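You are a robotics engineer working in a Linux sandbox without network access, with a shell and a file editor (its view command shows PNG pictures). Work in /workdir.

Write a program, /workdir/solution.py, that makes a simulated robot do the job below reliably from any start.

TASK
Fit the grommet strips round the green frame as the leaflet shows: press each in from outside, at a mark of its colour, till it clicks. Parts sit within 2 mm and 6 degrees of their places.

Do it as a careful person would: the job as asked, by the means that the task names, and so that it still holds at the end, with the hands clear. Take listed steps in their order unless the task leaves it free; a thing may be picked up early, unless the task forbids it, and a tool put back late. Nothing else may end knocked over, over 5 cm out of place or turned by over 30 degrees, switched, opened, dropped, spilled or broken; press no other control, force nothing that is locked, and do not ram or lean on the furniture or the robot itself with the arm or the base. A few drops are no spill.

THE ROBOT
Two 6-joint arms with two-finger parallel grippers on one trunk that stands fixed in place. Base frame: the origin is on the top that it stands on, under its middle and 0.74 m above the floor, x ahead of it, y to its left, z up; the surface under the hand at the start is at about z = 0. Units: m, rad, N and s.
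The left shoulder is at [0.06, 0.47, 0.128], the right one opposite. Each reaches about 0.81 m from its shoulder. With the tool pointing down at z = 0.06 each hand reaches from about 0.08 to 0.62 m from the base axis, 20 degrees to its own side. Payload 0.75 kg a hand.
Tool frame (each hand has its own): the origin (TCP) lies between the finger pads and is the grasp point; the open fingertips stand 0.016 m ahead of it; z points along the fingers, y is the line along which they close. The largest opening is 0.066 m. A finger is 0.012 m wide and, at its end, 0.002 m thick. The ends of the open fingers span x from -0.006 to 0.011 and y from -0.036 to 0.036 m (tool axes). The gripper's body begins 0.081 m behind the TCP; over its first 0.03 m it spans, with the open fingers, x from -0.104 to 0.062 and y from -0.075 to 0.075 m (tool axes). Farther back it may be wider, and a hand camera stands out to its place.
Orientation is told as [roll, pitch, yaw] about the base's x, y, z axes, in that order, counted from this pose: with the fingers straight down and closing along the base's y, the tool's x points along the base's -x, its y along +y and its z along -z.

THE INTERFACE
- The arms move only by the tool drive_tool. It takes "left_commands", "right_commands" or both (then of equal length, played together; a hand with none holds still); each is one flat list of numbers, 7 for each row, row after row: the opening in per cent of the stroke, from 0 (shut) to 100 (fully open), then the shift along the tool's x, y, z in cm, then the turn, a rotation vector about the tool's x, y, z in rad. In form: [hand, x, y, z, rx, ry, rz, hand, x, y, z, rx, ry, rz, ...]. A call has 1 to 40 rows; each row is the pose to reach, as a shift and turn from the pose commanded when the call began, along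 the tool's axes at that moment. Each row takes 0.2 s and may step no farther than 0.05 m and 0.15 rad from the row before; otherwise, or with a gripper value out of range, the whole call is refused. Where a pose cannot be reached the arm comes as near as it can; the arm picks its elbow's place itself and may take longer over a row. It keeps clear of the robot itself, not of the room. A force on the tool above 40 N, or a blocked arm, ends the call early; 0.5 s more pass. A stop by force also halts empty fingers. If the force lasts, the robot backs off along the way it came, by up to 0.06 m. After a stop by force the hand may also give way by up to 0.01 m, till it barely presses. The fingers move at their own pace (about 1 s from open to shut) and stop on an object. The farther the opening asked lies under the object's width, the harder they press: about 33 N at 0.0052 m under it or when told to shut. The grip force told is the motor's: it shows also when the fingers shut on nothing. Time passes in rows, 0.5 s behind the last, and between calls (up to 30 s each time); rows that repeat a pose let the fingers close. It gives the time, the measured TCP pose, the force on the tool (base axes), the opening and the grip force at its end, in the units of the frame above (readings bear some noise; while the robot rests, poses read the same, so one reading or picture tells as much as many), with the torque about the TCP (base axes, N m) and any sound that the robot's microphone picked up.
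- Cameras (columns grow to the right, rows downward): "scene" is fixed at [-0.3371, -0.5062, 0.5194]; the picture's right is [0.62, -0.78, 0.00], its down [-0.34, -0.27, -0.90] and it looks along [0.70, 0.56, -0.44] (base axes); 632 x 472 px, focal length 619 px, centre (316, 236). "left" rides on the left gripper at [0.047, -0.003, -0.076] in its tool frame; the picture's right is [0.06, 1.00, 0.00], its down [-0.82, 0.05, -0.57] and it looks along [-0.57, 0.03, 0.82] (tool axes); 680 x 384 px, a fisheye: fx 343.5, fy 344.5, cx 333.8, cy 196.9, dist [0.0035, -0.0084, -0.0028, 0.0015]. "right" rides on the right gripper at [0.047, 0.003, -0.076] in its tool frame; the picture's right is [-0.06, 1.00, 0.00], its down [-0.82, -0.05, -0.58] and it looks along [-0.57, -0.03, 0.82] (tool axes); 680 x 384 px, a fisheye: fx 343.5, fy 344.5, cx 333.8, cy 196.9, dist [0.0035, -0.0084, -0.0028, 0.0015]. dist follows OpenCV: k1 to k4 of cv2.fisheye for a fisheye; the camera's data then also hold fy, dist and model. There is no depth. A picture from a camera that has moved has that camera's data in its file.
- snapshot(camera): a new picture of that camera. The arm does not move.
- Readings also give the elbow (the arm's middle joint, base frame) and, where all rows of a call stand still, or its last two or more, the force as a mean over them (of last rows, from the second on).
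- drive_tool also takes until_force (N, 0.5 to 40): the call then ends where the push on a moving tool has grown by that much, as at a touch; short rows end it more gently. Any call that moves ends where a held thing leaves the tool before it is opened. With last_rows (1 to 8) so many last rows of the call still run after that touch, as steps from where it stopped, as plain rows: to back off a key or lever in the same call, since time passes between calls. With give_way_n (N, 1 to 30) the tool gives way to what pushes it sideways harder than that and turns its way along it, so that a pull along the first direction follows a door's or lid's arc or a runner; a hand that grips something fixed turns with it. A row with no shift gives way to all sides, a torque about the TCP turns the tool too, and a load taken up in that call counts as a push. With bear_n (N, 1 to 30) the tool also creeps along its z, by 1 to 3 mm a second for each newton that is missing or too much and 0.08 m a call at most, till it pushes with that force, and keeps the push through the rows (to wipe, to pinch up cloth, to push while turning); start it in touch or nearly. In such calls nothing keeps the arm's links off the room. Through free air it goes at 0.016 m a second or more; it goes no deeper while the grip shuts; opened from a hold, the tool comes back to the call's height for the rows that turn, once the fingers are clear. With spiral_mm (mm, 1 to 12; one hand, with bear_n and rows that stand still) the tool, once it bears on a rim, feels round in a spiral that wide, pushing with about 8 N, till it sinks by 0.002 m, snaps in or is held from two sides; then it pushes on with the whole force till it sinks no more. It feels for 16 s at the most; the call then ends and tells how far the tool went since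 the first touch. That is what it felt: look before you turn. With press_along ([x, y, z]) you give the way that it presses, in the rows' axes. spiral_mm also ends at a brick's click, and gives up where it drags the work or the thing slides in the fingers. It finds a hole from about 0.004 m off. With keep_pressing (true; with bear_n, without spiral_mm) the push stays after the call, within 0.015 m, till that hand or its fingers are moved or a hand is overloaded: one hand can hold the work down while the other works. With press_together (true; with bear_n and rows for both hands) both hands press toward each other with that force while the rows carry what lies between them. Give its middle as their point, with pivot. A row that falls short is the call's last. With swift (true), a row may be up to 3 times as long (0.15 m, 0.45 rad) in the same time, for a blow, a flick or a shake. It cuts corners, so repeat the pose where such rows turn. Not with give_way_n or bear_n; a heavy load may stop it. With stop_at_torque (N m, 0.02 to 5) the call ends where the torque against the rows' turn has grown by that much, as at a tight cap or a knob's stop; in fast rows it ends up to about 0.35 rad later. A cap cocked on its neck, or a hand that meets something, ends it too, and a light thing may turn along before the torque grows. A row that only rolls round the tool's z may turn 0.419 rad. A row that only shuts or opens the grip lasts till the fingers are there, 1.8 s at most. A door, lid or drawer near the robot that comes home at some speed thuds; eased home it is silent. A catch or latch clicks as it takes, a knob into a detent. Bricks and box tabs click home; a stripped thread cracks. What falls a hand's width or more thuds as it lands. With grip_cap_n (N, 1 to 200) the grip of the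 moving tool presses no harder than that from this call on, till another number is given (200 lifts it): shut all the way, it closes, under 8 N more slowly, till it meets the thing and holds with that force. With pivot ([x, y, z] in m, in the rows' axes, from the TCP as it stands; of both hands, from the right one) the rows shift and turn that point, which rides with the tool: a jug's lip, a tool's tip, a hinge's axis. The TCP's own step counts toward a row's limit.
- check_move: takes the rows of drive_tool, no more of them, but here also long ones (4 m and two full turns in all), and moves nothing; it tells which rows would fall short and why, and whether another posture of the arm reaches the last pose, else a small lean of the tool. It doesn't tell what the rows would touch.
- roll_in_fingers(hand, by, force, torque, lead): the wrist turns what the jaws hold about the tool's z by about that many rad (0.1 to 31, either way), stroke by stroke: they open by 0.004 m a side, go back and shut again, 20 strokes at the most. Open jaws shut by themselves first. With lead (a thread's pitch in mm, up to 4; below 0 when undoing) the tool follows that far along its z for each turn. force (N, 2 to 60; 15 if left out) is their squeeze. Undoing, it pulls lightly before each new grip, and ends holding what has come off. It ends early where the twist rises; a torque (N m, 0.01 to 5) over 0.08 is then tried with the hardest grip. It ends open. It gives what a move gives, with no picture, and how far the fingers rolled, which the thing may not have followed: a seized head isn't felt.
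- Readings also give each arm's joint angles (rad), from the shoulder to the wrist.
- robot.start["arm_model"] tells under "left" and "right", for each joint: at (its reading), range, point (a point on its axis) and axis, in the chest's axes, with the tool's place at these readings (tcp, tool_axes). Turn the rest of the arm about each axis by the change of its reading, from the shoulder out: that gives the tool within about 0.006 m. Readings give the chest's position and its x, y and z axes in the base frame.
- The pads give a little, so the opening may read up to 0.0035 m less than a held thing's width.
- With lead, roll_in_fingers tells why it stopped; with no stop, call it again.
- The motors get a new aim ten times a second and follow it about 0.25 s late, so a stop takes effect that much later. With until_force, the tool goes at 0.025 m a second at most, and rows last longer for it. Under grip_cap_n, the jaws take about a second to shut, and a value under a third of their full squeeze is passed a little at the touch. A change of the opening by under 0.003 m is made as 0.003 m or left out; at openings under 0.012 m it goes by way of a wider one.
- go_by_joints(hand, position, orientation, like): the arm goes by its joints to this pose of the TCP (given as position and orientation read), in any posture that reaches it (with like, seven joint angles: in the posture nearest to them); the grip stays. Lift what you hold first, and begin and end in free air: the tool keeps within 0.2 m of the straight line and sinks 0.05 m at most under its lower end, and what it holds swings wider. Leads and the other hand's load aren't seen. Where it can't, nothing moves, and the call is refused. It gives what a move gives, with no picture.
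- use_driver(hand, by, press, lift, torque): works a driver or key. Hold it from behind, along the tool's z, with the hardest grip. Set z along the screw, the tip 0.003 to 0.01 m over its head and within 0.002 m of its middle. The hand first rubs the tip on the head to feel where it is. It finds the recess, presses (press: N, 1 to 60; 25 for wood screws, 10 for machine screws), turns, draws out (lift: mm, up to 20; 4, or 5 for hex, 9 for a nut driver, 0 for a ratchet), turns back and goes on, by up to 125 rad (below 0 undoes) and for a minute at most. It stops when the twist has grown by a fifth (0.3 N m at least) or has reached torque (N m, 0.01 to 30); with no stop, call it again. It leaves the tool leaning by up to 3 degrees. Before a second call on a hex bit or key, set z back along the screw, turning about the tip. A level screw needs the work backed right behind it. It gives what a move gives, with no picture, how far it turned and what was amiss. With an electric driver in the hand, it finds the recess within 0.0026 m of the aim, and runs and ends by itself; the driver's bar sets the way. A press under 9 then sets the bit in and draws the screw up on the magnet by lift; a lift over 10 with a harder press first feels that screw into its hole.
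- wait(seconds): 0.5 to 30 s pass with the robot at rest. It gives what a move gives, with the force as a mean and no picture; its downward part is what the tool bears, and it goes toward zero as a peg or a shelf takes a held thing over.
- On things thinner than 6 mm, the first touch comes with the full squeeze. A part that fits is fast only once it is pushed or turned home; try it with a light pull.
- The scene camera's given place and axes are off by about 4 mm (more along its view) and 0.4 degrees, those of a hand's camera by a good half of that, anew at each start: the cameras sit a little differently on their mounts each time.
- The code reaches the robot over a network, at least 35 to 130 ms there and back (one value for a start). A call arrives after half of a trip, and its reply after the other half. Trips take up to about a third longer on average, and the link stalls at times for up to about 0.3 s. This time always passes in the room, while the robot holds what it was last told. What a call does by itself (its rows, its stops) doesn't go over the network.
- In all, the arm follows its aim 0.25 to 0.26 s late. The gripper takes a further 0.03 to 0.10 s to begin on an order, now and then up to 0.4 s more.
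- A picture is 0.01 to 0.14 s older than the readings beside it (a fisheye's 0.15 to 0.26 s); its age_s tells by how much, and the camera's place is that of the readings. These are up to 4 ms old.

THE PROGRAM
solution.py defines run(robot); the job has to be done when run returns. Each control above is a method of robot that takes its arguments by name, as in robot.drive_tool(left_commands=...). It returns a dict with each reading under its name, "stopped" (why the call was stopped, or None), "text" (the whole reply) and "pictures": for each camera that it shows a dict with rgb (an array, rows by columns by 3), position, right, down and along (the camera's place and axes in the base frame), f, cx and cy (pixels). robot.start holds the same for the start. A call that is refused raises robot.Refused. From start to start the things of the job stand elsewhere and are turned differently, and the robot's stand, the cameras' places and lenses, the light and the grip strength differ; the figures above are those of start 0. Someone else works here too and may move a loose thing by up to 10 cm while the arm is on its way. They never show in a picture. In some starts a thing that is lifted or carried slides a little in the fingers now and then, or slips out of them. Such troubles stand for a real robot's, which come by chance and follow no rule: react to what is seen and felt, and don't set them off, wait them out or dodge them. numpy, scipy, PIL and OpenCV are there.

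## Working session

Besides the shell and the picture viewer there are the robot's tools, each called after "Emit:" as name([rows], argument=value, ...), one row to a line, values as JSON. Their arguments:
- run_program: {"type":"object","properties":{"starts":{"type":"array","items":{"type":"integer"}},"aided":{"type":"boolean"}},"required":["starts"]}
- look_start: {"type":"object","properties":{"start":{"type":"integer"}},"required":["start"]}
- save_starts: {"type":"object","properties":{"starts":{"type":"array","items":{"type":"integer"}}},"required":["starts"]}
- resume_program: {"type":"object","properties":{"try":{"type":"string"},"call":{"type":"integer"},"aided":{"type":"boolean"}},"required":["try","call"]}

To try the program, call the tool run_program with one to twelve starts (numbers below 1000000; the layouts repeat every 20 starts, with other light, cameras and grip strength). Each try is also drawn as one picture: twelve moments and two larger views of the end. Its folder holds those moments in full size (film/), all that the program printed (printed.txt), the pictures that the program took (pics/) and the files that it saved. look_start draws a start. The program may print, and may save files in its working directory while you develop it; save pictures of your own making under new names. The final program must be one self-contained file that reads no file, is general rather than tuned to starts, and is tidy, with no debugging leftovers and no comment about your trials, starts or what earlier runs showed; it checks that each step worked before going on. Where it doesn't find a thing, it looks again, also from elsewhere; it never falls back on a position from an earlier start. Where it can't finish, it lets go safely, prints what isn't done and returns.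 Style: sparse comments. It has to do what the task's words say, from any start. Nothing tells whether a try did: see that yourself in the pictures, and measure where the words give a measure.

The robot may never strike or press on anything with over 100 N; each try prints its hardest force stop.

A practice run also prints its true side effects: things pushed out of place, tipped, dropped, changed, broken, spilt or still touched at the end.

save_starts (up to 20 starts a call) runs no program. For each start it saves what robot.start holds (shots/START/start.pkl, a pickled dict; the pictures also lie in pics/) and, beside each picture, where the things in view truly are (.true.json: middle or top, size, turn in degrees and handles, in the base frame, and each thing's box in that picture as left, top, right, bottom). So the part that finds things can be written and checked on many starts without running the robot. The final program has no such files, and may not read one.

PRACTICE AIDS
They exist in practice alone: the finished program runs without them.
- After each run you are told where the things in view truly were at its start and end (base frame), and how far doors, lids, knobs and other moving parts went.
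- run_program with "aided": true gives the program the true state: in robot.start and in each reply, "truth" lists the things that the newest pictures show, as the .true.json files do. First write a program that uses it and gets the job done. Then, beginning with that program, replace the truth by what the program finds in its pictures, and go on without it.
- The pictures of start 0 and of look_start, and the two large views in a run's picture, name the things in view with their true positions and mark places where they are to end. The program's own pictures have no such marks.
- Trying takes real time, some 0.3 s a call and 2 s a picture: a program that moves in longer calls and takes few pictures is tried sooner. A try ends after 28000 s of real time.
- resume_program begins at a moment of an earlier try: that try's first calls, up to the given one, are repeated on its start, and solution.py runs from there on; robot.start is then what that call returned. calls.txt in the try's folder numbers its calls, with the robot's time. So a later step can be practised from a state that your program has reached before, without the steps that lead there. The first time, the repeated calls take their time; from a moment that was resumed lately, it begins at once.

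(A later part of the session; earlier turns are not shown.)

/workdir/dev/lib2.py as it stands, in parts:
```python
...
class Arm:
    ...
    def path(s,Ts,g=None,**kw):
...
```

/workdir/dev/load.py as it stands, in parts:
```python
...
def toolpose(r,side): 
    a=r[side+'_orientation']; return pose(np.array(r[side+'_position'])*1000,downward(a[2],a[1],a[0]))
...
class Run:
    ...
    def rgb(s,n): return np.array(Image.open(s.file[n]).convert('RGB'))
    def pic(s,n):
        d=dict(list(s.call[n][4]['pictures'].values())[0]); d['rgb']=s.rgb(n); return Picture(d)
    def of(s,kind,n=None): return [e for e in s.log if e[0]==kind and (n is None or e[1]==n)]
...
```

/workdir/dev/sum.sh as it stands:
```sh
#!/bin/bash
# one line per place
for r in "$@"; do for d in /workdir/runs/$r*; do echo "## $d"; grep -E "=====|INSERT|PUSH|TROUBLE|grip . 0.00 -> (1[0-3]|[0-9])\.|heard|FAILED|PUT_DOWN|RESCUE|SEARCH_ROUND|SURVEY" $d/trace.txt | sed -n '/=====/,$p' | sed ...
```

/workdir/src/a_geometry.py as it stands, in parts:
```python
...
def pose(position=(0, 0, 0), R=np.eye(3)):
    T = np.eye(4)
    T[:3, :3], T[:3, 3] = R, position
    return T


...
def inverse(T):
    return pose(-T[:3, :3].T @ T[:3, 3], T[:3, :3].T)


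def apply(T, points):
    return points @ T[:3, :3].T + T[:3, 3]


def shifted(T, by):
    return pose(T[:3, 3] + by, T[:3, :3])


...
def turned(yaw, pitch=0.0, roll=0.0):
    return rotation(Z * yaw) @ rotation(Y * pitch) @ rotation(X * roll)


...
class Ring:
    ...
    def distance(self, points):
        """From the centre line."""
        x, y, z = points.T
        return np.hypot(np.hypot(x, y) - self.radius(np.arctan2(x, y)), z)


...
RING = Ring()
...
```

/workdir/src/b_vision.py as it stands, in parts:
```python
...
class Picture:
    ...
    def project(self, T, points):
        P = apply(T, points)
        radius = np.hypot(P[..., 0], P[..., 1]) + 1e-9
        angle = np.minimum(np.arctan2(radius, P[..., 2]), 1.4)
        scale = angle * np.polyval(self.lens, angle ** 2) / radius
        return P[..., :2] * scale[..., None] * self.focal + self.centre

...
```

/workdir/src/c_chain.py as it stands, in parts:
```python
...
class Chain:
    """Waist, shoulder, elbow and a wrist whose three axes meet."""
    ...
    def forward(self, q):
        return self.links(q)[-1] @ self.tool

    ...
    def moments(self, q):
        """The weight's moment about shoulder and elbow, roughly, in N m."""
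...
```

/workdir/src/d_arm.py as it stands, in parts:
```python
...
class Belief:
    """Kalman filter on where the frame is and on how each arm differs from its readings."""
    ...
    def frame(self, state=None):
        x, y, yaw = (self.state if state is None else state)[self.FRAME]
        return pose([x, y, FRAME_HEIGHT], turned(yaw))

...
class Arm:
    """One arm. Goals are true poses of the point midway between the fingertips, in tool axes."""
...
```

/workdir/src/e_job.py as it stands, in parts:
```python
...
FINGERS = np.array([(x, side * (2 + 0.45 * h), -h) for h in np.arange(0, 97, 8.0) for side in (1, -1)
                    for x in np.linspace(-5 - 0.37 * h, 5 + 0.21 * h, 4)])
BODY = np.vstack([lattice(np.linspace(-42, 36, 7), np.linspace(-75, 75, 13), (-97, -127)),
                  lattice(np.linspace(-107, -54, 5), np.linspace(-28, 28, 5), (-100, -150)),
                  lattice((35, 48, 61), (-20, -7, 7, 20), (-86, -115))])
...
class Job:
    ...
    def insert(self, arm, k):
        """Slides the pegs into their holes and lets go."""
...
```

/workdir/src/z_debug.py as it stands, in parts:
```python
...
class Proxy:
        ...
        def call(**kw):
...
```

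```bash
cd /workdir; awk '/===== black 23/,/===== black 29/' runs/035_start6/trace.txt | awk '$1>=197' | grep -v ' frame \| ways' | sed 's/  */ /g' | cut -c1-170 | head -90; awk '$1>=84 && $1<=88' runs/035_start6/trace.txt | sed 's/  */ /g' | cut -c1-170
```

```text
 197 464.6 spot [ 0.38 0.43 0.27 -0.19 0.18 0.02] 0.86
 198 466.5 advance [-0.42 -0.41 -0.64] F [ 1.2 -0.5 2.8]
 198 466.5 landed [-0.18 0.57 0.63]
 199 468.6 grip l 0.00 -> 33.60
 201 470.1 held [-14.11 -0.02 -0.68] lean 0.51 lead -1.91 d [ 2.18 0.02 -0.91 0.05 -0.88 -0.02] 237.00 0.81
 201 470.1 INSERT left 23
 203 475.5 held [-14.35 -0.07 0.81] lean 0.55 lead -2.99 d [ 0.27 0.02 -0.82 -0.12 -2.66 -0.09] 348.00 0.96
 205 480.3 come [-1.89 -0.21 -1.91] trim [ 2 -12 17 -2 -9 4]
 206 482.9 come [ 0.49 -0.82 -1.13] trim [ 3 -9 9 -2 -3 6]
 207 482.9 held [-14.44 -0.05 1.08] lean 0.56 lead -3.35 d [ 0.09 -0.01 -0.21 0.14 -0.23 0.05] 363.00 1.00
 207 482.9 REL tips [-14.07 -1.44 -1.06] [ 0.08 -0.17 -0.07] TRUE [-14.8 -1.8 -1. ] yaw -0 tilt 87
 208 485.9 come [0.14 0.77 0.55] trim [ 2 -10 11 -1 -4 4]
 209 485.9 held [-14.45 -0.09 1.05] lean 0.56 lead -3.31 d [ 0. 0.01 0.03 -0. 0.02 -0.11] 363.00 1.00
 209 485.9 REL tips [-14.41 0.49 0.89] [ 0.2 -0.09 0.03] TRUE [-15.5 0.1 1. ] yaw -0 tilt 87
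 210 487.5 advance [-1.39 -0.63 0.7 ] F [ 11.9 -15.6 -0.8]
 211 489.3 press 5 0 x -7.07 [-0.76 1.02] F [10. -6.4 -4.4]
 212 490.8 press 2 0 x -4.67 [-0.72 4.33] F [ 14.2 -15. -0.5]
 213 492.4 press 5 0 x -2.63 [-0.02 4.35] F [ 12.6 -12.5 -0.1]
 214 493.6 press 5 -0.50 x -2.41 [-0.05 4.55] F [ 13.7 -14.3 1.1]
 215 495.5 press 0 0 x -2.30 [0.07 4.54] F [ 2.6 -1.5 -2.5]
 215 495.5 PUSH gap 2.39 lead -3.31 lean 0.56
 216 497.8 grip l 43.84 -> 43.50
 217 499.8 PRESS_HOME
 217 499.8 pinch left [ 0. 0.48 -0.88] 1.15
 219 506.7 come [ 1.21 -2.02 -2.16] trim [ -1 -19 29 -1 -10 -3]
 220 506.7 STRIP TRUE [ 4.6 15.5 -78. ] yaw 53 tilt 178
 221 508.8 come [-0.71 0.95 0.43] trim [ 0 -15 21 -4 -8 -4]
 222 511.3 come [-0.95 -0.9 -0.28] trim [ -1 -16 24 -3 -10 -5]
 223 513.7 come [-0.44 0.56 0.32] trim [ -1 -14 20 -3 -9 -4]
 224 515.4 advance [0.27 0.16 1.28] F [ 14.9 -14.2 1.2]
 225 518.0 come [-0.58 -0.21 -1.52] trim [ -1 -16 25 -3 -12 -4]
 226 520.7 come [-0.38 0.14 -0.63] trim [ -1 -17 25 -2 -13 -3]
 226 520.7 landed [ 0.31 -0.4 0.54]
 227 522.8 grip l 0.00 -> 8.60
 228 524.6 grip l 32.00 -> 31.50
 230 528.1 come [ 0.48 -1.41 -2.05] trim [ 0 -20 30 -2 -16 -2]
 231 528.1 STRIP TRUE [ 4.6 15.5 -78. ] yaw 53 tilt 178
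 232 530.4 come [ 0.63 0.41 -0.06] trim [ 0 -20 31 -1 -16 -5]
 233 532.1 advance [-0.85 0.28 -0.18] F [ 14.3 -15.7 1.3]
 233 532.1 landed [ 0.09 -0.9 0.16]
 234 534.1 grip l 0.00 -> 8.60
 235 536.0 grip l 32.00 -> 31.50
 236 537.2 SEARCH_ROUND
 238 541.5 STRIP TRUE [ 4.6 15.5 -78. ] yaw 53 tilt 178
 238 541.5 strips 1 b[431 -20 6] 34/-90:0.94
 238 541.5 TROUBLE press_home the strip has fallen out of its holes
 238 541.5 CLEAR_HANDS
 238 541.5 PICK
 238 541.5 plan_grip b[431 -20 6] 34/-90:1.44 None
 238 541.5 RESCUE
 238 541.5 plan_rescue b[431 -20 6] 34/-90:1.44 left [ 0.63 -0.26 -0.73] 41.97
 241 550.1 come [-1.3 1.52 -2.75] trim [-2 -2 -5 2 -4 -3]
 242 552.9 come [ 0.6 -0.71 -0.28] trim [-2 -4 -2 7 -4 -7]
 243 552.9 spot False 0.22
 244 555.1 advance [ 0.41 -0.56 -0.04] F [-6. 9.4 1.1]
 245 557.3 grip l 0.00 -> 8.80
 248 568.5 come [ 4.53 1.32 -2.63] trim [ 5 -5 -6 14 3 -7]
 249 570.2 advance [2.69 0.43 4.9 ] F [0.3 8.7 7.3]
 250 572.7 grip l 41.97 -> 41.80
 250 572.7 SEARCH_ROUND
 252 578.6 strips 2 b[184 -67 8] 91/-90:0.94 b[472 -32 6] -13/0:0.92
 252 578.6 PICK
 252 578.6 plan_grip b[184 -67 8] 91/-90:1.44 ('right', 0.92)
 255 592.8 come [ 4.84 -1.08 -2.17] trim [ 6 -6 3 23 8 -13]
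 256 592.8 spot [-3.19 -3.98 1.59 -1.83 0.47 -1.77] 0.41
 257 595.7 come [-1.14 0.39 0.57] trim [ 5 -6 6 38 4 -28]
 258 598.1 come [-0.03 0.38 -0.41] trim [ 3 -6 7 46 6 -37]
 259 599.8 advance [-1.51 0.89 0.79] F [ 0.5 -0.9 4.2]
 260 602.7 come [2.53 0.07 0.8 ] trim [ 4 -5 6 31 6 -22]
 261 605.5 come [1.98 0.18 0.8 ] trim [ 6 -5 6 27 5 -17]
 261 605.5 landed [-0.69 -1.95 -0.56]
 262 607.4 grip r 0.00 -> 34.90
 264 609.1 held [-0.14 -0.13 -3.86] lean 0.91 lead 41.54 d [0.13 0.09 0.32 0.7 0.18 1.46] 243.00 0.96
 264 609.1 PUT_DOWN
 264 609.1 relay [182. 2.] -120.00
 267 619.8 held [-0.25 -0.11 -3.95] lean 0.92 lead 41.85 d [ 0.11 -0.01 0.09 -0.07 -0.06 -0.05] 243.00 0.96
 268 622.4 come [ 3.28 -1.06 -4.52] trim [ 1 -13 3 27 -6 -13]
 269 624.1 advance [2.53 1.49 2.77] F [-0.8 2.3 7.1]
 270 626.8 grip r 49.84 -> 50.00
 271 628.2 PICK
 271 628.2 plan_grip b[182 2 5] -120/-0:2.00 ('left', 0.5)
 275 648.2 come [ 3.22 0.17 -2.92] trim [ 3 -10 6 9 -1 -1]
 276 648.2 spot [ 2.95 -0.4 2.6 -0.12 23.05 -0.08] 0.28
 276 648.2 PICK
 276 648.2 plan_grip b[180 0 8] -120/23:2.00 ('right', -0.15)
 280 667.4 come [ 3.09 -1.64 -6.43] trim [ 2 -15 2 16 0 -3]
 281 667.4 spot [ 0.25 1.16 -2.74 0.22 0.08 0.07] 0.60
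 282 670.8 come [ 0.27 0.04 -0.69] trim [ 0 -17 3 23 -2 -12]
 283 672.4 advance [-0.44 -0.11 -0.33] F [-1.3 -2.4 1.9]
 283 672.4 landed [-0.39 -0.32 0.24]
 84 217.8 held [-13.11 -0.03 0.79] lean 0.55 lead -1.89 d [ 0.18 0.02 -0.57 -0.03 -0.45 0.02] 363.00 1.00
 84 217.8 frame l True [-0.31 -0.6 -0.04 -0.09 -0. -0.07] 20.00 1.00 m2 0
 86 222.6 come [ -1.74 -4.33 -11.81] trim [ 3 -25 11 13 -12 3]
 87 224.8 come [0.99 0.35 0.51] trim [ 2 -20 1 16 -5 -2]
 88 224.8 held [-13.21 -0.04 -2.26] lean 0.55 lead 2.00 d [ 0.09 -0.04 3.14 0.11 -0.37 -0.25] 264.00 0.73
 88 224.8 frame l True [-0.34 0.06 0.36 -0.03 -0.02 -0.05] 27.00 0.93 m2 0
 88 224.8 REL tips [-13.8 0.17 3.45] [ 0.32 -0.14 -0.28] TRUE [-13.3 -0.2 3. ] yaw -0 tilt 113
 88 224.8 TROUBLE insert the strip has slid in the fingers
 88 224.8 ways [('l', 0.5), ('l', 0.57)]
 88 224.8 CLEAR_HANDS
```

```bash
cd /workdir; grep -n "RESCUE" runs/035_start4/trace.txt; sed -n '/SURVEY/,/INSERT/p' runs/035_start4/trace.txt | grep -v ' frame \| ways' | sed 's/  */ /g' | cut -c1-330 | head -60
```

```text
25:  27   58.1    RESCUE
110:  98  217.8    RESCUE
 18 39.3 SURVEY
 20 43.2 strips 12 r[ 256 -178 13] -0/0:0.96 r[ 256 -240 13] -1/-0:0.94 r[ 256 -303 13] -1/0:0.96 r[ 256 -366 11] -0/-0:0.95 y[ 315 -178 11] -0/0:0.93 y[ 314 -241 12] 1/0:0.93 y[ 316 -304 8] -2/0:0.90 y[ 314 -366 11] 0/0:0.89 b[ 372 -190 13] -1/0:0.94 b[ 371 -272 12] -0/-0:0.94 b[ 416 -190 13] -0/0:0.94 b[ 416 -273 13] -1/-0:0.9
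 22 47.7 strips 6 b[ 372 -191 12] -1/-0:0.87 b[ 371 -273 12] -0/-0:0.87 b[ 370 -355 12] -0/0:0.90 b[ 417 -191 12] 0/0:0.86 b[ 416 -273 12] -1/0:0.87 b[ 416 -356 12] -1/0:0.90
 22 47.7 PICK
 22 47.7 plan_grip b[ 370 -355 12] -0/0:0.90 ('right', -0.15)
 24 54.8 come [-0.1 -1.98 0.59] trim [ 5 4 -2 0 -1 6]
 25 54.8 spot False 0.11
 25 54.8 SEARCH_ROUND
 27 58.1 strips 3 b[ 336 -318 12] 8/0:0.88 b[298 -48 11] 91/24:0.79 b[ 415 -355 13] -0/0:0.93
 27 58.1 PICK
 27 58.1 plan_grip b[ 336 -318 12] 8/0:1.38 None
 27 58.1 RESCUE
 27 58.1 plan_rescue b[ 336 -318 12] 8/0:1.38 right [ 0. 0. -1.] 31.45
 30 68.0 come [ 0.76 -0.41 -0.55] trim [ 0 1 -3 4 8 0]
 31 68.0 spot [ 0.31 0.73 1.47 0.77 -0.33 -0.11] 0.75
 32 70.0 advance [ 0.56 -0.17 1.58] F [0.8 0. 3.1]
 33 71.9 grip r 0.00 -> 13.00
 36 83.6 come [ 1.42 -2.74 -3.98] trim [ -3 -9 0 19 -5 -12]
 37 85.2 advance [0.86 0.47 1.5 ] F [0.1 3.4 9.6]
 38 87.3 grip r 31.45 -> 31.90
 38 87.3 SEARCH_ROUND
 40 92.3 strips 3 b[ 372 -191 13] -1/-0:0.96 b[ 418 -191 12] -0/-0:0.93 b[182 -73 6] 88/0:0.87
 40 92.3 PICK
 40 92.3 plan_grip b[182 -73 6] 88/0:1.37 ('right', -0.15)
 42 98.4 come [ 2.7 -1.2 -3.61] trim [ 0 -12 5 19 -5 -6]
 43 98.4 spot [ 0.14 -0.6 -0.34 -0.19 -0.14 -0.08] 0.50
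 44 101.0 come [-0.42 -1.02 -0.2 ] trim [-1 -8 -2 20 3 -5]
 45 103.7 come [-1.08 -0.23 -0.79] trim [-2 -9 -1 21 0 -9]
 46 106.5 come [ 1.46 -2.07 0.7 ] trim [ 0 -8 -2 19 -1 -5]
 47 109.2 come [-1.15 -0.37 -0.09] trim [-1 -8 -2 20 -2 -7]
 48 110.8 advance [1. 0.5 1.7] F [-0.9 0.9 3.3]
 49 113.5 come [ 0.22 -0.64 -2.01] trim [ 1 -7 -2 19 -1 -5]
 50 116.3 come [-0.74 0.58 -0.3 ] trim [ 0 -8 -1 19 -2 -6]
 50 116.3 landed [-0.51 0.76 0.38]
 51 118.2 grip r 0.00 -> 35.00
 53 119.6 held [-5.85 0.07 -2.49] lean -0.14 lead -0.98 d [ 0.77 -0.06 0.08 -0.2 -0.6 -0.05] 243.00 0.98
 53 119.6 PUT_DOWN
 53 119.6 relay [164. -70.] 120.00
 55 124.2 held [-5.87 0.07 -2.46] lean -0.15 lead -1.02 d [ 0.02 0.01 -0.04 -0.01 0.08 0.05] 249.00 0.99
 56 126.5 come [ 2.56 -2.67 -5.02] trim [-1 -9 -4 21 5 -9]
 57 128.0 advance [0.41 1.32 2.62] F [0.2 0.6 5.9]
 58 130.8 grip r 49.84 -> 49.90
 59 132.2 PICK
 59 132.2 plan_grip b[164 -70 5] 120/-0:2.00 ('left', 0.43)
 63 150.6 come [ 0.79 0.89 -2.67] trim [-1 -4 -3 12 2 -7]
 64 150.6 spot [-0.7 0.37 1.82 -0.09 0.38 0.1 ] 0.66
 65 154.2 come [ 0.07 -0.18 -0.63] trim [-1 -5 -2 11 2 -2]
 66 155.7 advance [0.83 0.04 0.11] F [ 0.3 -2.1 3.2]
 66 155.7 landed [ 0.4 -0.74 0.06]
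 67 157.5 grip l 0.00 -> 35.00
 69 158.8 held [-12.2 -0.33 -1.1 ] lean 0.46 lead -0.59 d [ 0.9 0.25 -0.67 -0.08 -1.64 -0.42] 219.00 0.76
 69 158.8 INSERT left 23
```

```bash
cd /workdir; awk '/===== black 29/,/INSERT/' runs/035_start4/trace.txt | grep -v ' frame \| ways' | sed 's/  */ /g' | cut -c1-230 | head -40; python3 -c "
import json
d=json.load(open('shots/4/pics/000_scene.true.json')) if __import__('os').path.exists('shots/4/pics/000_scene.true.json') else None
print(d and [(t['name'][:14],[round(c*1000) for c in t['centre']]) for t in d['things']])"; ls shots/4 shots/4/pics
```

```text
 98 217.8 PICK
 98 217.8 plan_grip b[298 -48 11] 91/24:1.29 None
 98 217.8 RESCUE
 98 217.8 plan_rescue b[298 -48 11] 91/24:1.29 right [ 0.2 0.48 -0.85] 50.00
 102 233.8 come [ 1.03 -3.81 -4.37] trim [ 0 -5 -4 30 -1 -30]
 103 236.3 come [ 0.86 -0.31 -0.17] trim [ 2 -6 -2 27 -6 -21]
 104 236.3 spot False 0.07
 105 239.0 come [-0.14 -1.92 -0.14] trim [ 3 -4 -6 24 -3 -16]
 106 241.4 come [0.51 0.27 0.34] trim [ 4 -4 -5 20 -4 -11]
 107 243.1 !! stopped in row 6 (right hand): the force on the tool passed its limit at 40 N (the readings are from after the stop); the commanded pose is now the measured one
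 107 243.1 TROUBLE advance stopped in row 6 (right hand): the force on the tool passed its limit at 40 N (the readings are from after the stop); the commanded pose is now the me
 107 243.1 CLEAR_HANDS
 109 247.3 PICK
 109 247.3 plan_grip b[ 416 -356 12] -1/0:0.90 ('right', -0.15)
 111 256.5 come [-3.88 0.48 0.01] trim [ 7 10 -14 -27 5 18]
 112 256.5 spot [-1.38 0.94 0.92 0.09 -0.17 0.71] 0.50
 113 259.1 come [0.81 1.17 0.53] trim [ 3 6 -6 -22 -3 10]
 114 261.4 come [-0.77 0.19 -0.3 ] trim [ 3 7 -7 -22 -3 9]
 115 263.1 advance [ 0.37 1.08 -0.02] F [1. 0.5 3.6]
 115 263.1 landed [-0.36 1.08 0.07]
 116 265.0 grip r 0.00 -> 35.00
 118 266.4 held [-5.71 -0. -2.37] lean -0.15 lead -0.89 d [ 0.23 -0.06 -0.09 0.08 -0.25 -0.58] 237.00 0.95
 118 266.4 INSERT right 29
[('frame jig', [340, 259, 49]), ('short grommet ', [258, -363, 13]), ('short grommet ', [258, -301, 13]), ('medium grommet', [316, -363, 13]), ('medium grommet', [316, -301, 13]), ('long grommet s', [373, -352, 13]), ('long grommet s', [373, -270, 13]), ('long grommet s', [373, -188, 13]), ('long grommet s', [418, -352, 13]), ('long grommet s', [418, -270, 13]), ('long grommet s', [418, -188, 13]), ('medium grommet', [316, -239, 13]), ('medium grommet', [316, -177, 13]), ('short grommet ', [258, -239, 13]), ('short grommet ', [258, -177, 13]), ('grommet strip ', [325, -270, 6])]
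shots/4:
pics
start.pkl

shots/4/pics:
000_left.json
000_left.png
000_left.true.json
000_right.json
000_right.png
000_right.true.json
000_scene.json
000_scene.png
000_scene.true.json
```

```bash
cd /workdir; cat dev/load.py | head -70; cat > dev/t60.py <<'E'
import sys; sys.path.insert(0,'/workdir/dev')
from load import *
from PIL import Image
r=Run(sys.argv[1])
ims=[r.rgb(int(n)) for n in sys.argv[2:]]
Image.fromarray(np.vstack(ims).astype(np.uint8)).save('/workdir/tmp/m.png')
E
python3 dev/t60.py 035_start4 27 104
```

```text
import sys,glob,pickle,json,time
sys.path.insert(0,'/workdir/dev')
for f in sorted(glob.glob('/workdir/src/[a-y]_*.py')): exec(compile(open(f).read(),f,'exec'))
from view import montage,plot
np.set_printoptions(precision=2,suppress=True,linewidth=200)
def deg(v): return np.r_[v[:3],np.degrees(v[3:])]
def start(s): return pickle.load(open(f'/workdir/shots/{s}/start.pkl','rb'))
def toolpose(r,side): 
    a=r[side+'_orientation']; return pose(np.array(r[side+'_position'])*1000,downward(a[2],a[1],a[0]))
def dots(pic,T,meas,z=2,box=None,gam=1):
    pts,uv,n,o,w=meas; im=cv2.resize((255*(pic.rgb/255)**gam).astype(np.uint8),None,fx=z,fy=z,interpolation=cv2.INTER_CUBIC)
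    P=lambda u:tuple(((u+.5)*z*16-8).astype(int))
    for a,b,c in zip(uv,n,o):
        if np.isfinite(c): cv2.circle(im,P(a+b*c),14,(0,0,255),-1,cv2.LINE_AA,4)
        cv2.circle(im,P(a),12,(255,0,255) if not abs(c)<.9 else (0,255,255),-1,cv2.LINE_AA,4)
    return im if box is None else im[box[1]*z:box[3]*z,box[0]*z:box[2]*z]
from PIL import Image
class Run:
    def __init__(s,name):
        s.dir=glob.glob(f'/workdir/runs/{name}*')[0]; s.start,s.log=pickle.load(open(s.dir+'/log.pkl','rb'))
        s.files=[f for f in sorted(glob.glob(s.dir+'/pics/*.png'),key=lambda f:int(f.split('/')[-1].split('_')[0])) if not f.split('/')[-1].startswith('000_')]
        s.snaps=[e for e in s.log if e[0]=='call' and e[2]=='snapshot']; s.file={e[1]:f for e,f in zip(s.snaps,s.files)}; s.call={e[1]:e for e in s.log if e[0]=='call'}
    def rgb(s,n): return np.array(Image.open(s.file[n]).convert('RGB'))
    def pic(s,n):
        d=dict(list(s.call[n][4]['pictures'].values())[0]); d['rgb']=s.rgb(n); return Picture(d)
    def of(s,kind,n=None): return [e for e in s.log if e[0]==kind and (n is None or e[1]==n)]
def aims(r,side):
    """commanded and measured joints after each drive call"""
    ch=Chain(r.start,side); aim=toolpose(r.start,side); out={}
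    for n,e in sorted(r.call.items()):
        if e[2]=='drive_tool' and side+'_commands' in e[3]:
            row=np.array(e[3][side+'_commands'][-7:]); aim=aim@from_vector(np.r_[row[1:4]*10,row[4:]])
            if e[4]['stopped']: aim=toolpose(e[4],side)
            out[n]=(ch.inverse(aim),ch.inverse(toolpose(e[4],side)),np.array(e[4][side+'_force']))
    return ch,out
```

View /workdir/tmp/m.png

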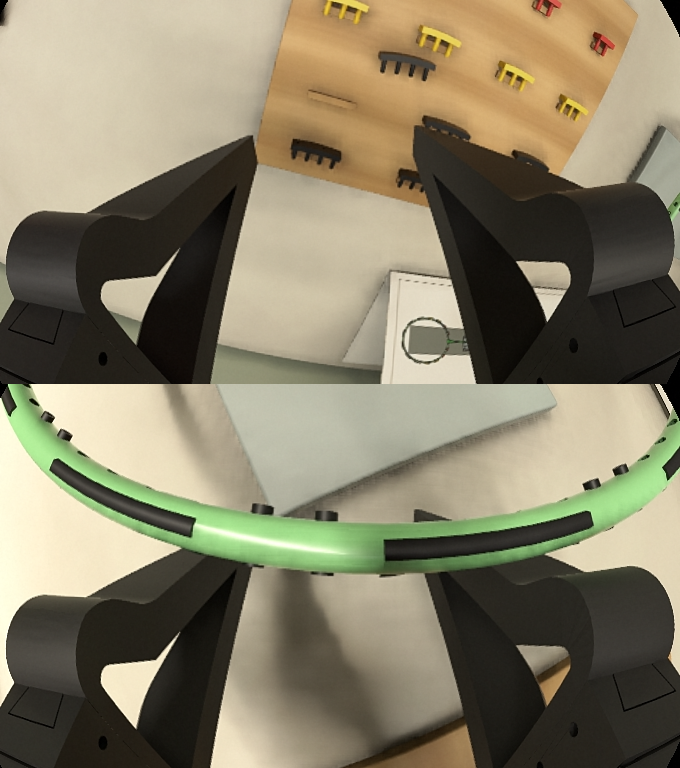

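```bash
cd /workdir; cat > dev/t61.py <<'E'
import sys; sys.path.insert(0,'/workdir/dev')
from load import *
r=Run('035_start4')
for n in (103,105,106,107,108):
    e=r.call[n][4]; print(n,e['right_position'],e['right_orientation'],e['right_force'],e['right_torque'],e['right_gripper_width'])
F=pose([340,48.5,85],turned(0))
fr=r.of('frame')[-1]
for f in r.of('frame'):
    if f[1]<=104: st=f[8]
b=Belief(); b.state=st; print(b.frame())
class R: pass
ch=Chain(r.start,'right')
for n in (106,107):
    q=ch.inverse(toolpose(r.call[n][4],'right')); own=st[17:34]; c=own[:6].copy(); c[1:3]+=own[12:14]*(ch.moments(q)-[7,3.8]); T=ch.forward(q+c)@shifted(Arm.TIP,own[14:17])
    print(T[:3,3])
    for name,P in (('body',BODY),('fing',FINGERS+np.outer(np.sign(FINGERS[:,1]),Y)*25)):
        L=apply(inverse(b.frame()),apply(T,P)); d=RING.distance(L)-5; i=d.argmin(); print(name,d[i],P[i],L[i],'lowest',apply(T,P)[:,2].min())
E
python3 dev/t61.py; grep -i -A6 "side eff\|hardest" runs/035_start4/*.txt | head -20; ls runs/035_start4 runs/035_start4/film
```

```text
103 [0.2895, -0.0631, 0.0387] [0.005, 0.551, -1.943] [-2.5, -6.9, 1.5] [-0.14, 0.09, 0.01] 0.0499
105 [0.2897, -0.0631, 0.0386] [0.01, 0.562, -1.943] [-3.4, -4.8, 1.6] [-0.15, 0.02, 0.04] 0.0499
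106 [0.2904, -0.0609, 0.0391] [0.007, 0.56, -1.942] [-3.0, -6.6, 2.5] [-0.12, 0.1, 0.04] 0.0499
107 [0.2962, -0.0603, 0.0263] [-0.002, 0.553, -1.967] [2.6, 2.4, -2.5] [0.08, -0.11, 0.01] 0.0499
108 [0.2797, -0.0937, 0.0894] [-0.009, 0.558, -1.97] [2.9, 7.1, -1.9] [0.05, -0.09, -0.02] 0.0499
[[  1.     0.01   0.   343.47]
 [ -0.01   1.     0.    45.58]
 [  0.     0.     1.    85.  ]
 [  0.     0.     0.     1.  ]]
[295.9  -52.1   25.82]
body 27.76393969901695 [ 35.   7. -86.] [ -45.87 -114.97   32.4 ] lowest 54.71651406224403
fing 6.926195041816063 [ 16.76  52.2  -56.  ] [  -3.73 -131.45   -2.65] lowest 23.15982344858751
[301.71 -51.63  12.96]
body 14.655054543114808 [ 35.   7. -86.] [ -39.49 -114.14   19.59] lowest 42.71563084254408
fing 12.67107200011667 [ 18.44  55.8  -64.  ] [   4.27 -135.5    -8.12] lowest 10.193094023274675
runs/035_start4:
calls.txt
film
film.png
log.pkl
pics
printed.txt
solution.py
trace.txt

runs/035_start4/film:
00_0s.png
01_34s.png
02_53s.png
03_81s.png
04_104s.png
05_131s.png
06_157s.png
07_197s.png
08_255s.png
09_324s.png
10_383s.png
11_465s.png
```

```bash
cd /workdir; python3 -c "
import json
d=json.load(open('shots/4/pics/000_scene.true.json'))
print(d['things'][0]); print(d['things'][-1])"; cat > dev/t62.py <<'E'
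import sys; sys.path.insert(0,'/workdir/dev')
from load import *
r=Run('035_start4')
ims=[]
fr=[f for f in r.of('frame') if f[3]][:7]
print([f[1] for f in fr])
hx,y0,y1,h=[float(v) for v in sys.argv[1:5]]
for f in [fr[0],fr[1],fr[4],fr[5]]:
    p=r.pic(f[1]); im=p.rgb.astype(np.uint8).copy()
    for z in (0,h):
        c=np.array([[-hx,y1],[-hx,y0],[hx,y0],[hx,y1]])
        for a,b in zip(c,c[1:]):
            P=np.c_[np.linspace(a,b,25),np.full(25,z-85)]
            for u in p.project(f[4],P): cv2.circle(im,tuple(np.round(u).astype(int)),1,(255,0,0) if z else (0,0,255),-1)
    ims.append(im)
Image.fromarray(np.vstack([np.hstack(ims[:2]),np.hstack(ims[2:])])).save('/workdir/tmp/m.png')
E
python3 dev/t62.py 45 -95 300 10
```

```text
{'name': 'frame jig', 'centre': [0.34, 0.259, 0.049], 'size': [0.668, 0.217, 0.097], 'yaw': -90.0, 'tilt': 0, 'foot_top_z': [0.0, 0.097], 'box': [88, 159, 367, 314]}
{'name': 'grommet strip board', 'centre': [0.325, -0.27, 0.006], 'size': [0.25, 0.23, 0.011], 'yaw': -90.0, 'tilt': 0, 'foot_top_z': [0.0, 0.011], 'box': [335, 293, 536, 432]}
[3, 5, 7, 9, 11, 14, 16]
```

View /workdir/tmp/m.png

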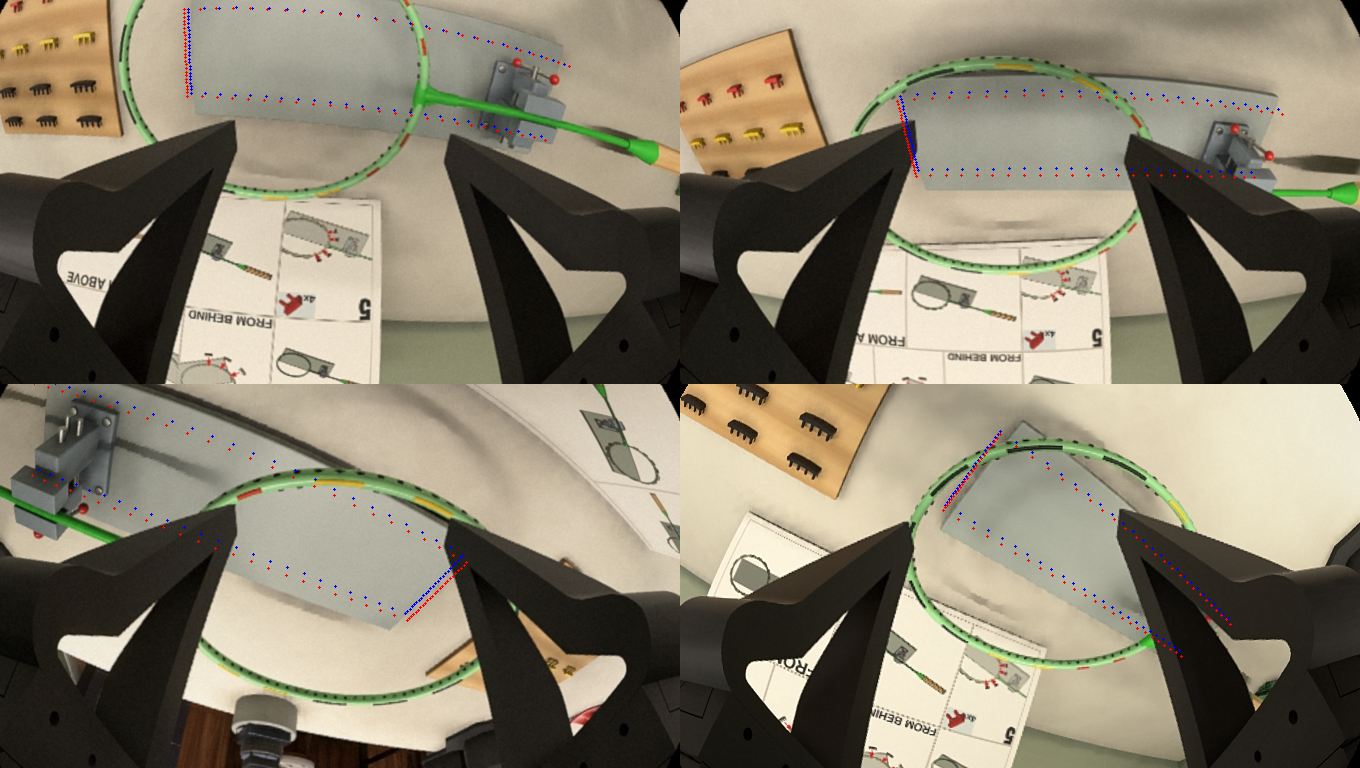

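```bash
cd /workdir; python3 dev/t62.py 62 -90 280 12
```

```text
[3, 5, 7, 9, 11, 14, 16]
```

View /workdir/tmp/m.png

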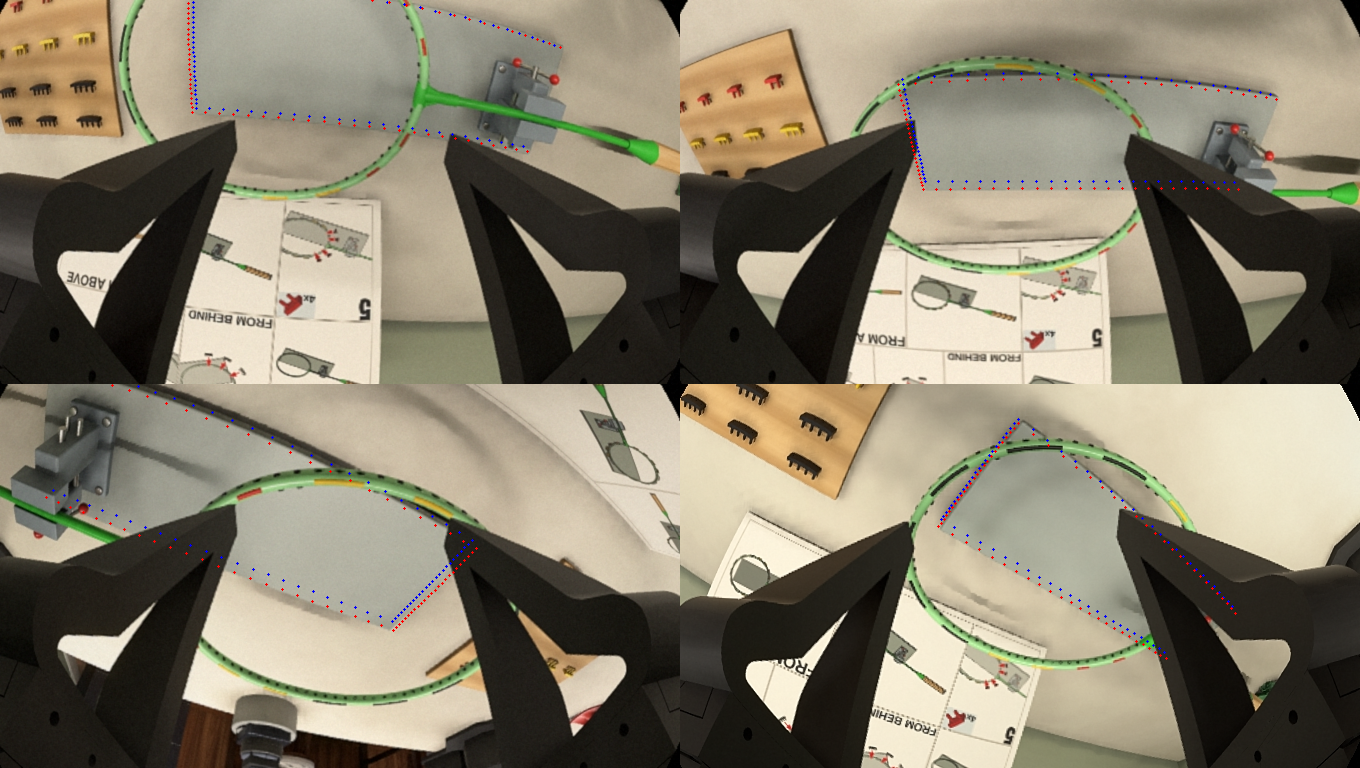

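```bash
cd /workdir; for d in runs/0{28,29,30,31,32,33,34,35}_*; do echo "$d: $(grep -E 'SEARCH_ROUND|left the tool|slid in|thud' $d/trace.txt | awk '{printf "%s@%s ", $3 $4, $2}' | cut -c1-200) end $(tail -1 $d/trace.txt | awk '{print $2}')"; done; awk '/===== yellow 17.5/,/INSERT/' runs/035_start19/trace.txt | grep -v ' frame \| ways\| come' | sed 's/  */ /g' | cut -c1-200 | head -32
```

```text
runs/028_start0: TROUBLEinsert@1108.5  end 1113.9
runs/029_start0:  end 
runs/030_start0: SEARCH_ROUND@82.2  end 322.0
runs/031_start0:  end 
runs/032_start0:  end 874.7
runs/033_start1:  end 2931.9
runs/033_start6:  end 4474.1
runs/034_start19: SEARCH_ROUND@130.2 SEARCH_ROUND@147.7 SEARCH_ROUND@165.0 SEARCH_ROUND@182.6 SEARCH_ROUND@200.1 SEARCH_ROUND@217.5 SEARCH_ROUND@235.1 SEARCH_ROUND@252.3 SEARCH_ROUND@269.0 SEARCH_ROUND@285.7 SEARCH_ROU end 2556.9
runs/034_start4: SEARCH_ROUND@96.1 SEARCH_ROUND@116.0 SEARCH_ROUND@136.0 SEARCH_ROUND@156.6 SEARCH_ROUND@177.2 SEARCH_ROUND@197.4 SEARCH_ROUND@217.8 SEARCH_ROUND@238.3 SEARCH_ROUND@258.7 SEARCH_ROUND@279.2 SEARCH_ROUN end 3270.9
runs/034_start6: SEARCH_ROUND@109.6 SEARCH_ROUND@172.3 SEARCH_ROUND@239.7 SEARCH_ROUND@261.6 SEARCH_ROUND@327.2 SEARCH_ROUND@348.8 SEARCH_ROUND@370.0 SEARCH_ROUND@432.4 SEARCH_ROUND@498.5 SEARCH_ROUND@520.1 SEARCH_ROU end 3136.2
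runs/034_start7: !!heard:@2667.1 SEARCH_ROUND@2675.8 SEARCH_ROUND@2713.0  end 3249.8
runs/035_start19: SEARCH_ROUND@261.8  end 374.1
runs/035_start4: SEARCH_ROUND@54.8 SEARCH_ROUND@87.3  end 458.7
runs/035_start6: TROUBLEinsert@224.8 TROUBLEinsert@383.3 !!stopped@389.3 TROUBLEput_down@389.3 SEARCH_ROUND@392.2 SEARCH_ROUND@537.2 SEARCH_ROUND@572.7 SEARCH_ROUND@894.6  end 1076.8
runs/035_start7:  end 403.1
 97 213.2 PICK
 97 213.2 plan_grip y[ 260 -243 8] -0/0:0.91 ('right', -0.15)
 100 219.9 spot [-1.57 3.1 5.37 -0.55 -0.51 -0.13] 0.28
 102 222.7 spot [ 0.19 -0.27 -0.38 0.16 0.41 -0.81] 0.63
 103 224.4 advance [-2.29 1.43 0.29] F [-0.2 0.6 3.5]
 106 231.7 landed [-0.73 -0.54 -0.46]
 107 233.7 grip r 0.00 -> 25.40
 109 235.1 held [-5.64 0.15 -1.97] lean -0.14 lead -0.25 d [-0.34 -0.06 0.37 -0.01 -0.76 0.85] 273.00 0.98
 109 235.1 PUT_DOWN
 109 235.1 relay [146. -70.] 0.00
 111 240.6 held [-5.67 0.16 -1.92] lean -0.15 lead -0.32 d [ 0.03 -0.01 -0.07 -0.2 0.29 0. ] 267.00 0.97
 113 244.5 advance [ 1.33 -0.28 1.81] F [ 0. -1.2 7.4]
 114 246.3 grip r 40.66 -> 40.30
 115 247.7 PICK
 115 247.7 plan_grip y[146 -70 5] 0/-0:2.00 ('left', -0.05)
 119 261.8 spot False 0.00
 119 261.8 SEARCH_ROUND
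 121 267.0 strips 2 y[ 262 -310 9] 0/0:0.91 y[ 261 -372 10] -1/0:0.83
 123 270.1 strips 3 y[110 -5 6] 4/-0:0.94 y[ 263 -184 9] 0/0:0.93 y[ 262 -311 10] -1/0:0.91
 123 270.1 PICK
 123 270.1 plan_grip y[110 -5 6] 4/-0:1.44 None
 123 270.1 RESCUE
 123 270.1 TROUBLE plan_rescue the strip lies where no hand can take it
 123 270.1 CLEAR_HANDS
 123 270.1 PICK
 123 270.1 plan_grip y[ 259 -306 8] -0/0:0.90 ('right', -0.15)
 127 280.9 spot [-2.11 4.39 5.81 -0.62 -0.09 -0.23] 0.35
 129 283.7 spot [ 0.02 0.04 -0.16 -0.01 0.08 -0.5 ] 0.61
 130 285.5 advance [-0.38 0.4 1. ] F [ 1.4 -1.4 2.6]
 130 285.5 landed [ 0.23 0.39 -1.05]
 131 287.3 grip r 0.00 -> 25.40
 133 288.7 held [-7.18 0.09 -0.99] lean -0.14 lead -2.00 d [ 0.08 -0.08 -0.27 0.32 -0.65 0.11] 258.00 0.95grep: runs/029_start0/trace.txt: No such file or directory
tail: cannot open 'runs/029_start0/trace.txt' for reading: No such file or directory
```

```bash
cd /workdir; cat dev/t50.py | head -30; cat dev/t52.py
```

```text
exec(open('/workdir/dev/load.py').read())
class Fake:
    def __init__(s,n): s.start=start(n)
def job_for(n):
    job=Job(Fake(n))
    tr=json.load(open(glob.glob(f'/workdir/shots/{n}/pics/*scene.true.json')[0])); th=tr['things'] if isinstance(tr,dict) else tr
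    j=[t for t in th if t['name']=='frame jig'][0]
    F=pose([*(np.array(j['centre'][:2])*1000),85],turned(np.radians(j['yaw']+90)))@pose([0,-210.5,0])
    job.belief.place_frame(F); job.board=[np.array(t['centre'])*1000 for t in th if "grommet" in t["name"] and max(t["size"])<.1]; job.leaflet_foot=max(165,apply(inverse(F),np.array(job.board))[:,0].max()+35)
    return job
if __name__=='__main__':
  for n in range(20):
    job=job_for(n); out=[]
    for kind,k in PLACES:
        try: w=job.ways_to_insert(kind,k)
        except Trouble: w=[]
        out.append('%s:%s'%(k,(w[0][0].side[0]+'%.2f'%w[0][1]+'/%d'%len(w)) if w else 'NONE'))
    print(n,np.round(job.belief.state[34:]*[1,1,57.3]),' '.join(o for o in out if '-0.15' not in o))
__name__='x'; exec(open('/workdir/dev/t50.py').read())
rng=np.random.default_rng(int(sys.argv[1]))
def strips(n):
    tr=json.load(open(f'/workdir/shots/{n}/pics/000_scene.true.json')); th=tr['things'] if isinstance(tr,dict) else tr
    return [t for t in th if 'grommet' in t['name']]
for n in (0,3,4,6,7,10,11,19):
  for rep in range(4):
    job=job_for(n); job.belief.state[:34]=rng.normal(size=34)*np.sqrt(np.diag(job.belief.covariance)[:34])*(rep>0)
    out=[]
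    for kind,k in PLACES:
        t0=time.time()
        try:
            w=job.ways_to_insert(kind,k); job.plan_pinch(kind,k)
            c=job.board[rng.integers(len(job.board))]
            g=job.plan_grip(Strip(kind,pose([c[0],c[1],13],turned(job.belief.state[36])),1),w)
            if g is None: out.append('%s:NOGRIP%s'%(k,c)); continue
            if (g[0],g[2]) in w:
                if g[2]>0: out.append('%s:D%s%.2f'%(k,g[0].side[0],g[2]))
                continue
            r=g[0]; r.load=Strip(kind,np.eye(4),1); r.held=inverse(grip_in_strip(kind,g[2]))
            down,up=job.plan_relay(r,w)
            g=job.plan_grip(Strip(kind,up,2),w)
            ok=(g[0],g[2]) in w
            if not ok or g[2]>.2: out.append('%s:%s%.2f%s(%d,%d,%d)%.0fs'%(k,g[0].side[0],g[2],'' if ok else 'BAD',*up[:2,3],np.degrees(attitude(up)[0]),time.time()-t0))
        except Trouble as t: out.append('%s:%s'%(k,t))
    print(n,' '.join(out))
```

```bash
cd /workdir; dev/sum.sh 033_start1 | cut -c1-120; awk '$2>2600 && $2<2760' runs/034_start7/trace.txt | grep -v ' frame \| ways\| come' | sed 's/  */ /g' | cut -c1-200 | head -50
```

```text
## /workdir/runs/033_start1

24 56 black 23 v l P1.87 @0.24 *snap w12.60
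71 169 black 29 v v v v v v v [the strip could not be taken in a good g] v v v v v v v [the strip could not be taken in 
874 1649 black 35 r P10.17 P10.17 P2.52 *snap w12.60
914 1725 black -35 r P8.61 P9.66 P2.26 *snap w12.60
955 1803 black -29 r P2.50 *snap w12.60
984 1862 black -23 r P10.24 P8.71 P9.96 P10.55 P10.42 P11.23 P10.32 P1.99 *snap w12.60
1056 2003 yellow 17.50 v l P2.65 @-0.08 *snap w12.60
1112 2126 yellow 12.50 v l P2.57 *snap w11.50
1157 2229 yellow -17.50 v l [the frame is not seen where it was] v l P2.15 *snap w11.80
1225 2376 yellow -12.50 v l P1.71 *snap w11.50
1270 2474 red 8 v l P2.54 *snap w11.10
1321 2582 red 4 v l P10.30 @-0.10 P10.03 P2.72 *snap w11.50
1397 2730 red -8 v l P2.17 *snap w11.50
1443 2826 red -4 v l P2.21 *snap w11.10

 378 2610.6 grip l 0.00 -> 25.40
 378 2610.6 PUT_DOWN
 378 2610.6 TROUBLE plan_relay there is no free spot to put the strip down
 378 2610.6 CLEAR_HANDS
 379 2635.8 grip l 0.00 -> 25.40
 379 2635.8 PUT_DOWN
 379 2635.8 TROUBLE plan_relay there is no free spot to put the strip down
 379 2635.8 FIND_FRAME
 380 2667.1 !! heard: thud
 381 2667.1 INSERT left -12.50
 383 2671.9 TROUBLE see_held the strip is not seen between the fingers
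 383 2671.9 CLEAR_HANDS
 385 2675.8 grip l 0.00 -> 0.00
 385 2675.8 SEARCH_ROUND
 387 2681.2 STRIP TRUE [ 20.4 -15.3 -80. ] yaw 16 tilt 90
 387 2681.2 strips 1 y[174 113 5] -16/0:0.95
 387 2681.2 PICK
 387 2681.2 plan_grip y[174 113 5] -16/0:1.45 None
 387 2681.2 RESCUE
 387 2681.2 plan_rescue y[174 113 5] -16/0:1.45 left [ 0.48 -0.2 -0.85] 41.00
 391 2691.5 spot False 0.05
 394 2697.6 advance [-0.1 -0.54 1.11] F [-0.9 8.3 3.6]
 395 2699.5 grip l 0.00 -> 25.40
 399 2711.3 advance [ 0.46 -1.13 1.05] F [-0.6 1.4 1.9]
 400 2713.0 grip l 41.00 -> 40.90
 400 2713.0 SEARCH_ROUND
 403 2721.5 strips 2 y[109 116 6] -54/0:0.95 y[ 272 -197 9] 3/0:0.76
 403 2721.5 PICK
 403 2721.5 plan_grip y[109 116 6] -54/0:1.45 ('left', -0.25)
 406 2727.1 spot [ 1. -0.79 -0.53 -0.05 -0.24 -0.16] 1.00
 409 2733.6 advance [ 0.01 -0.13 -0.25] F [ 0.6 -1.4 4.1]
 410 2735.4 grip l 0.00 -> 25.40
 412 2736.8 held [-5.2 -0.06 -1.8 ] lean -0.24 lead -0.63 d [-0.83 0.06 -0.16 -0.19 -0.4 -0.1 ] 267.00 1.00
 412 2736.8 INSERT left -12.50
 414 2740.3 held [-5.27 -0.06 -1.71] lean -0.25 lead -0.72 d [ 0.07 0. -0.11 0.08 0.13 0.07] 267.00 1.00
 418 2745.7 held [-5.19 -0.06 -1.79] lean -0.24 lead -0.58 d [-0.1 -0. 0.12 0.08 -0.38 0.01] 246.00 0.92
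 418 2745.7 REL tips [-12.89 0.71 0.18] [ 0.22 -0.33 -0.23] TRUE [-11.5 0.3 0. ] yaw -0 tilt 90
 420 2747.8 held [-5.08 -0.06 -1.93] lean -0.23 lead -0.37 d [-0.13 -0.01 0.19 -0.18 -0.61 -0.15] 255.00 0.96
 420 2747.8 REL tips [-12.54 -0.85 0.4 ] [-0.63 -0.56 -0.36] TRUE [-10.5 -1.4 0. ] yaw -0 tilt 89
 422 2750.0 held [-4.97 -0.05 -2.07] lean -0.21 lead -0.12 d [-0.14 -0.01 0.23 -0.06 -1. 0.01] 264.00 0.99
 422 2750.0 REL tips [-12.03 0.07 1.1 ] [-0.25 -0.75 0.25] TRUE [-9.6 -0.9 0. ] yaw 1 tilt 89
 423 2751.5 advance [-3.55 0.26 0.38] F [-4.2 11.6 2. ]
 424 2752.9 press 5 0 x -9.53 [0.37 0.4 ] F [-7.1 12.8 2.2]
 425 2754.1 press 5 0.70 x -9.31 [0.38 0.5 ] F [-7. 11.3 -0.1]
 426 2755.3 press 5 -0.70 x -3.14 [0.63 0.72] F [-3.2 5.5 -0.7]
 427 2756.5 press 2 0 x -2.84 [0.23 0.33] F [-6.7 13.7 1.1]
 428 2757.9 press 5 0 x -2.93 [0.55 0.42] F [-7.8 14.7 0.5]
 429 2759.1 press 5 -0.50 x -2.95 [0.54 0.43] F [-7.7 13.3 1.4]
```

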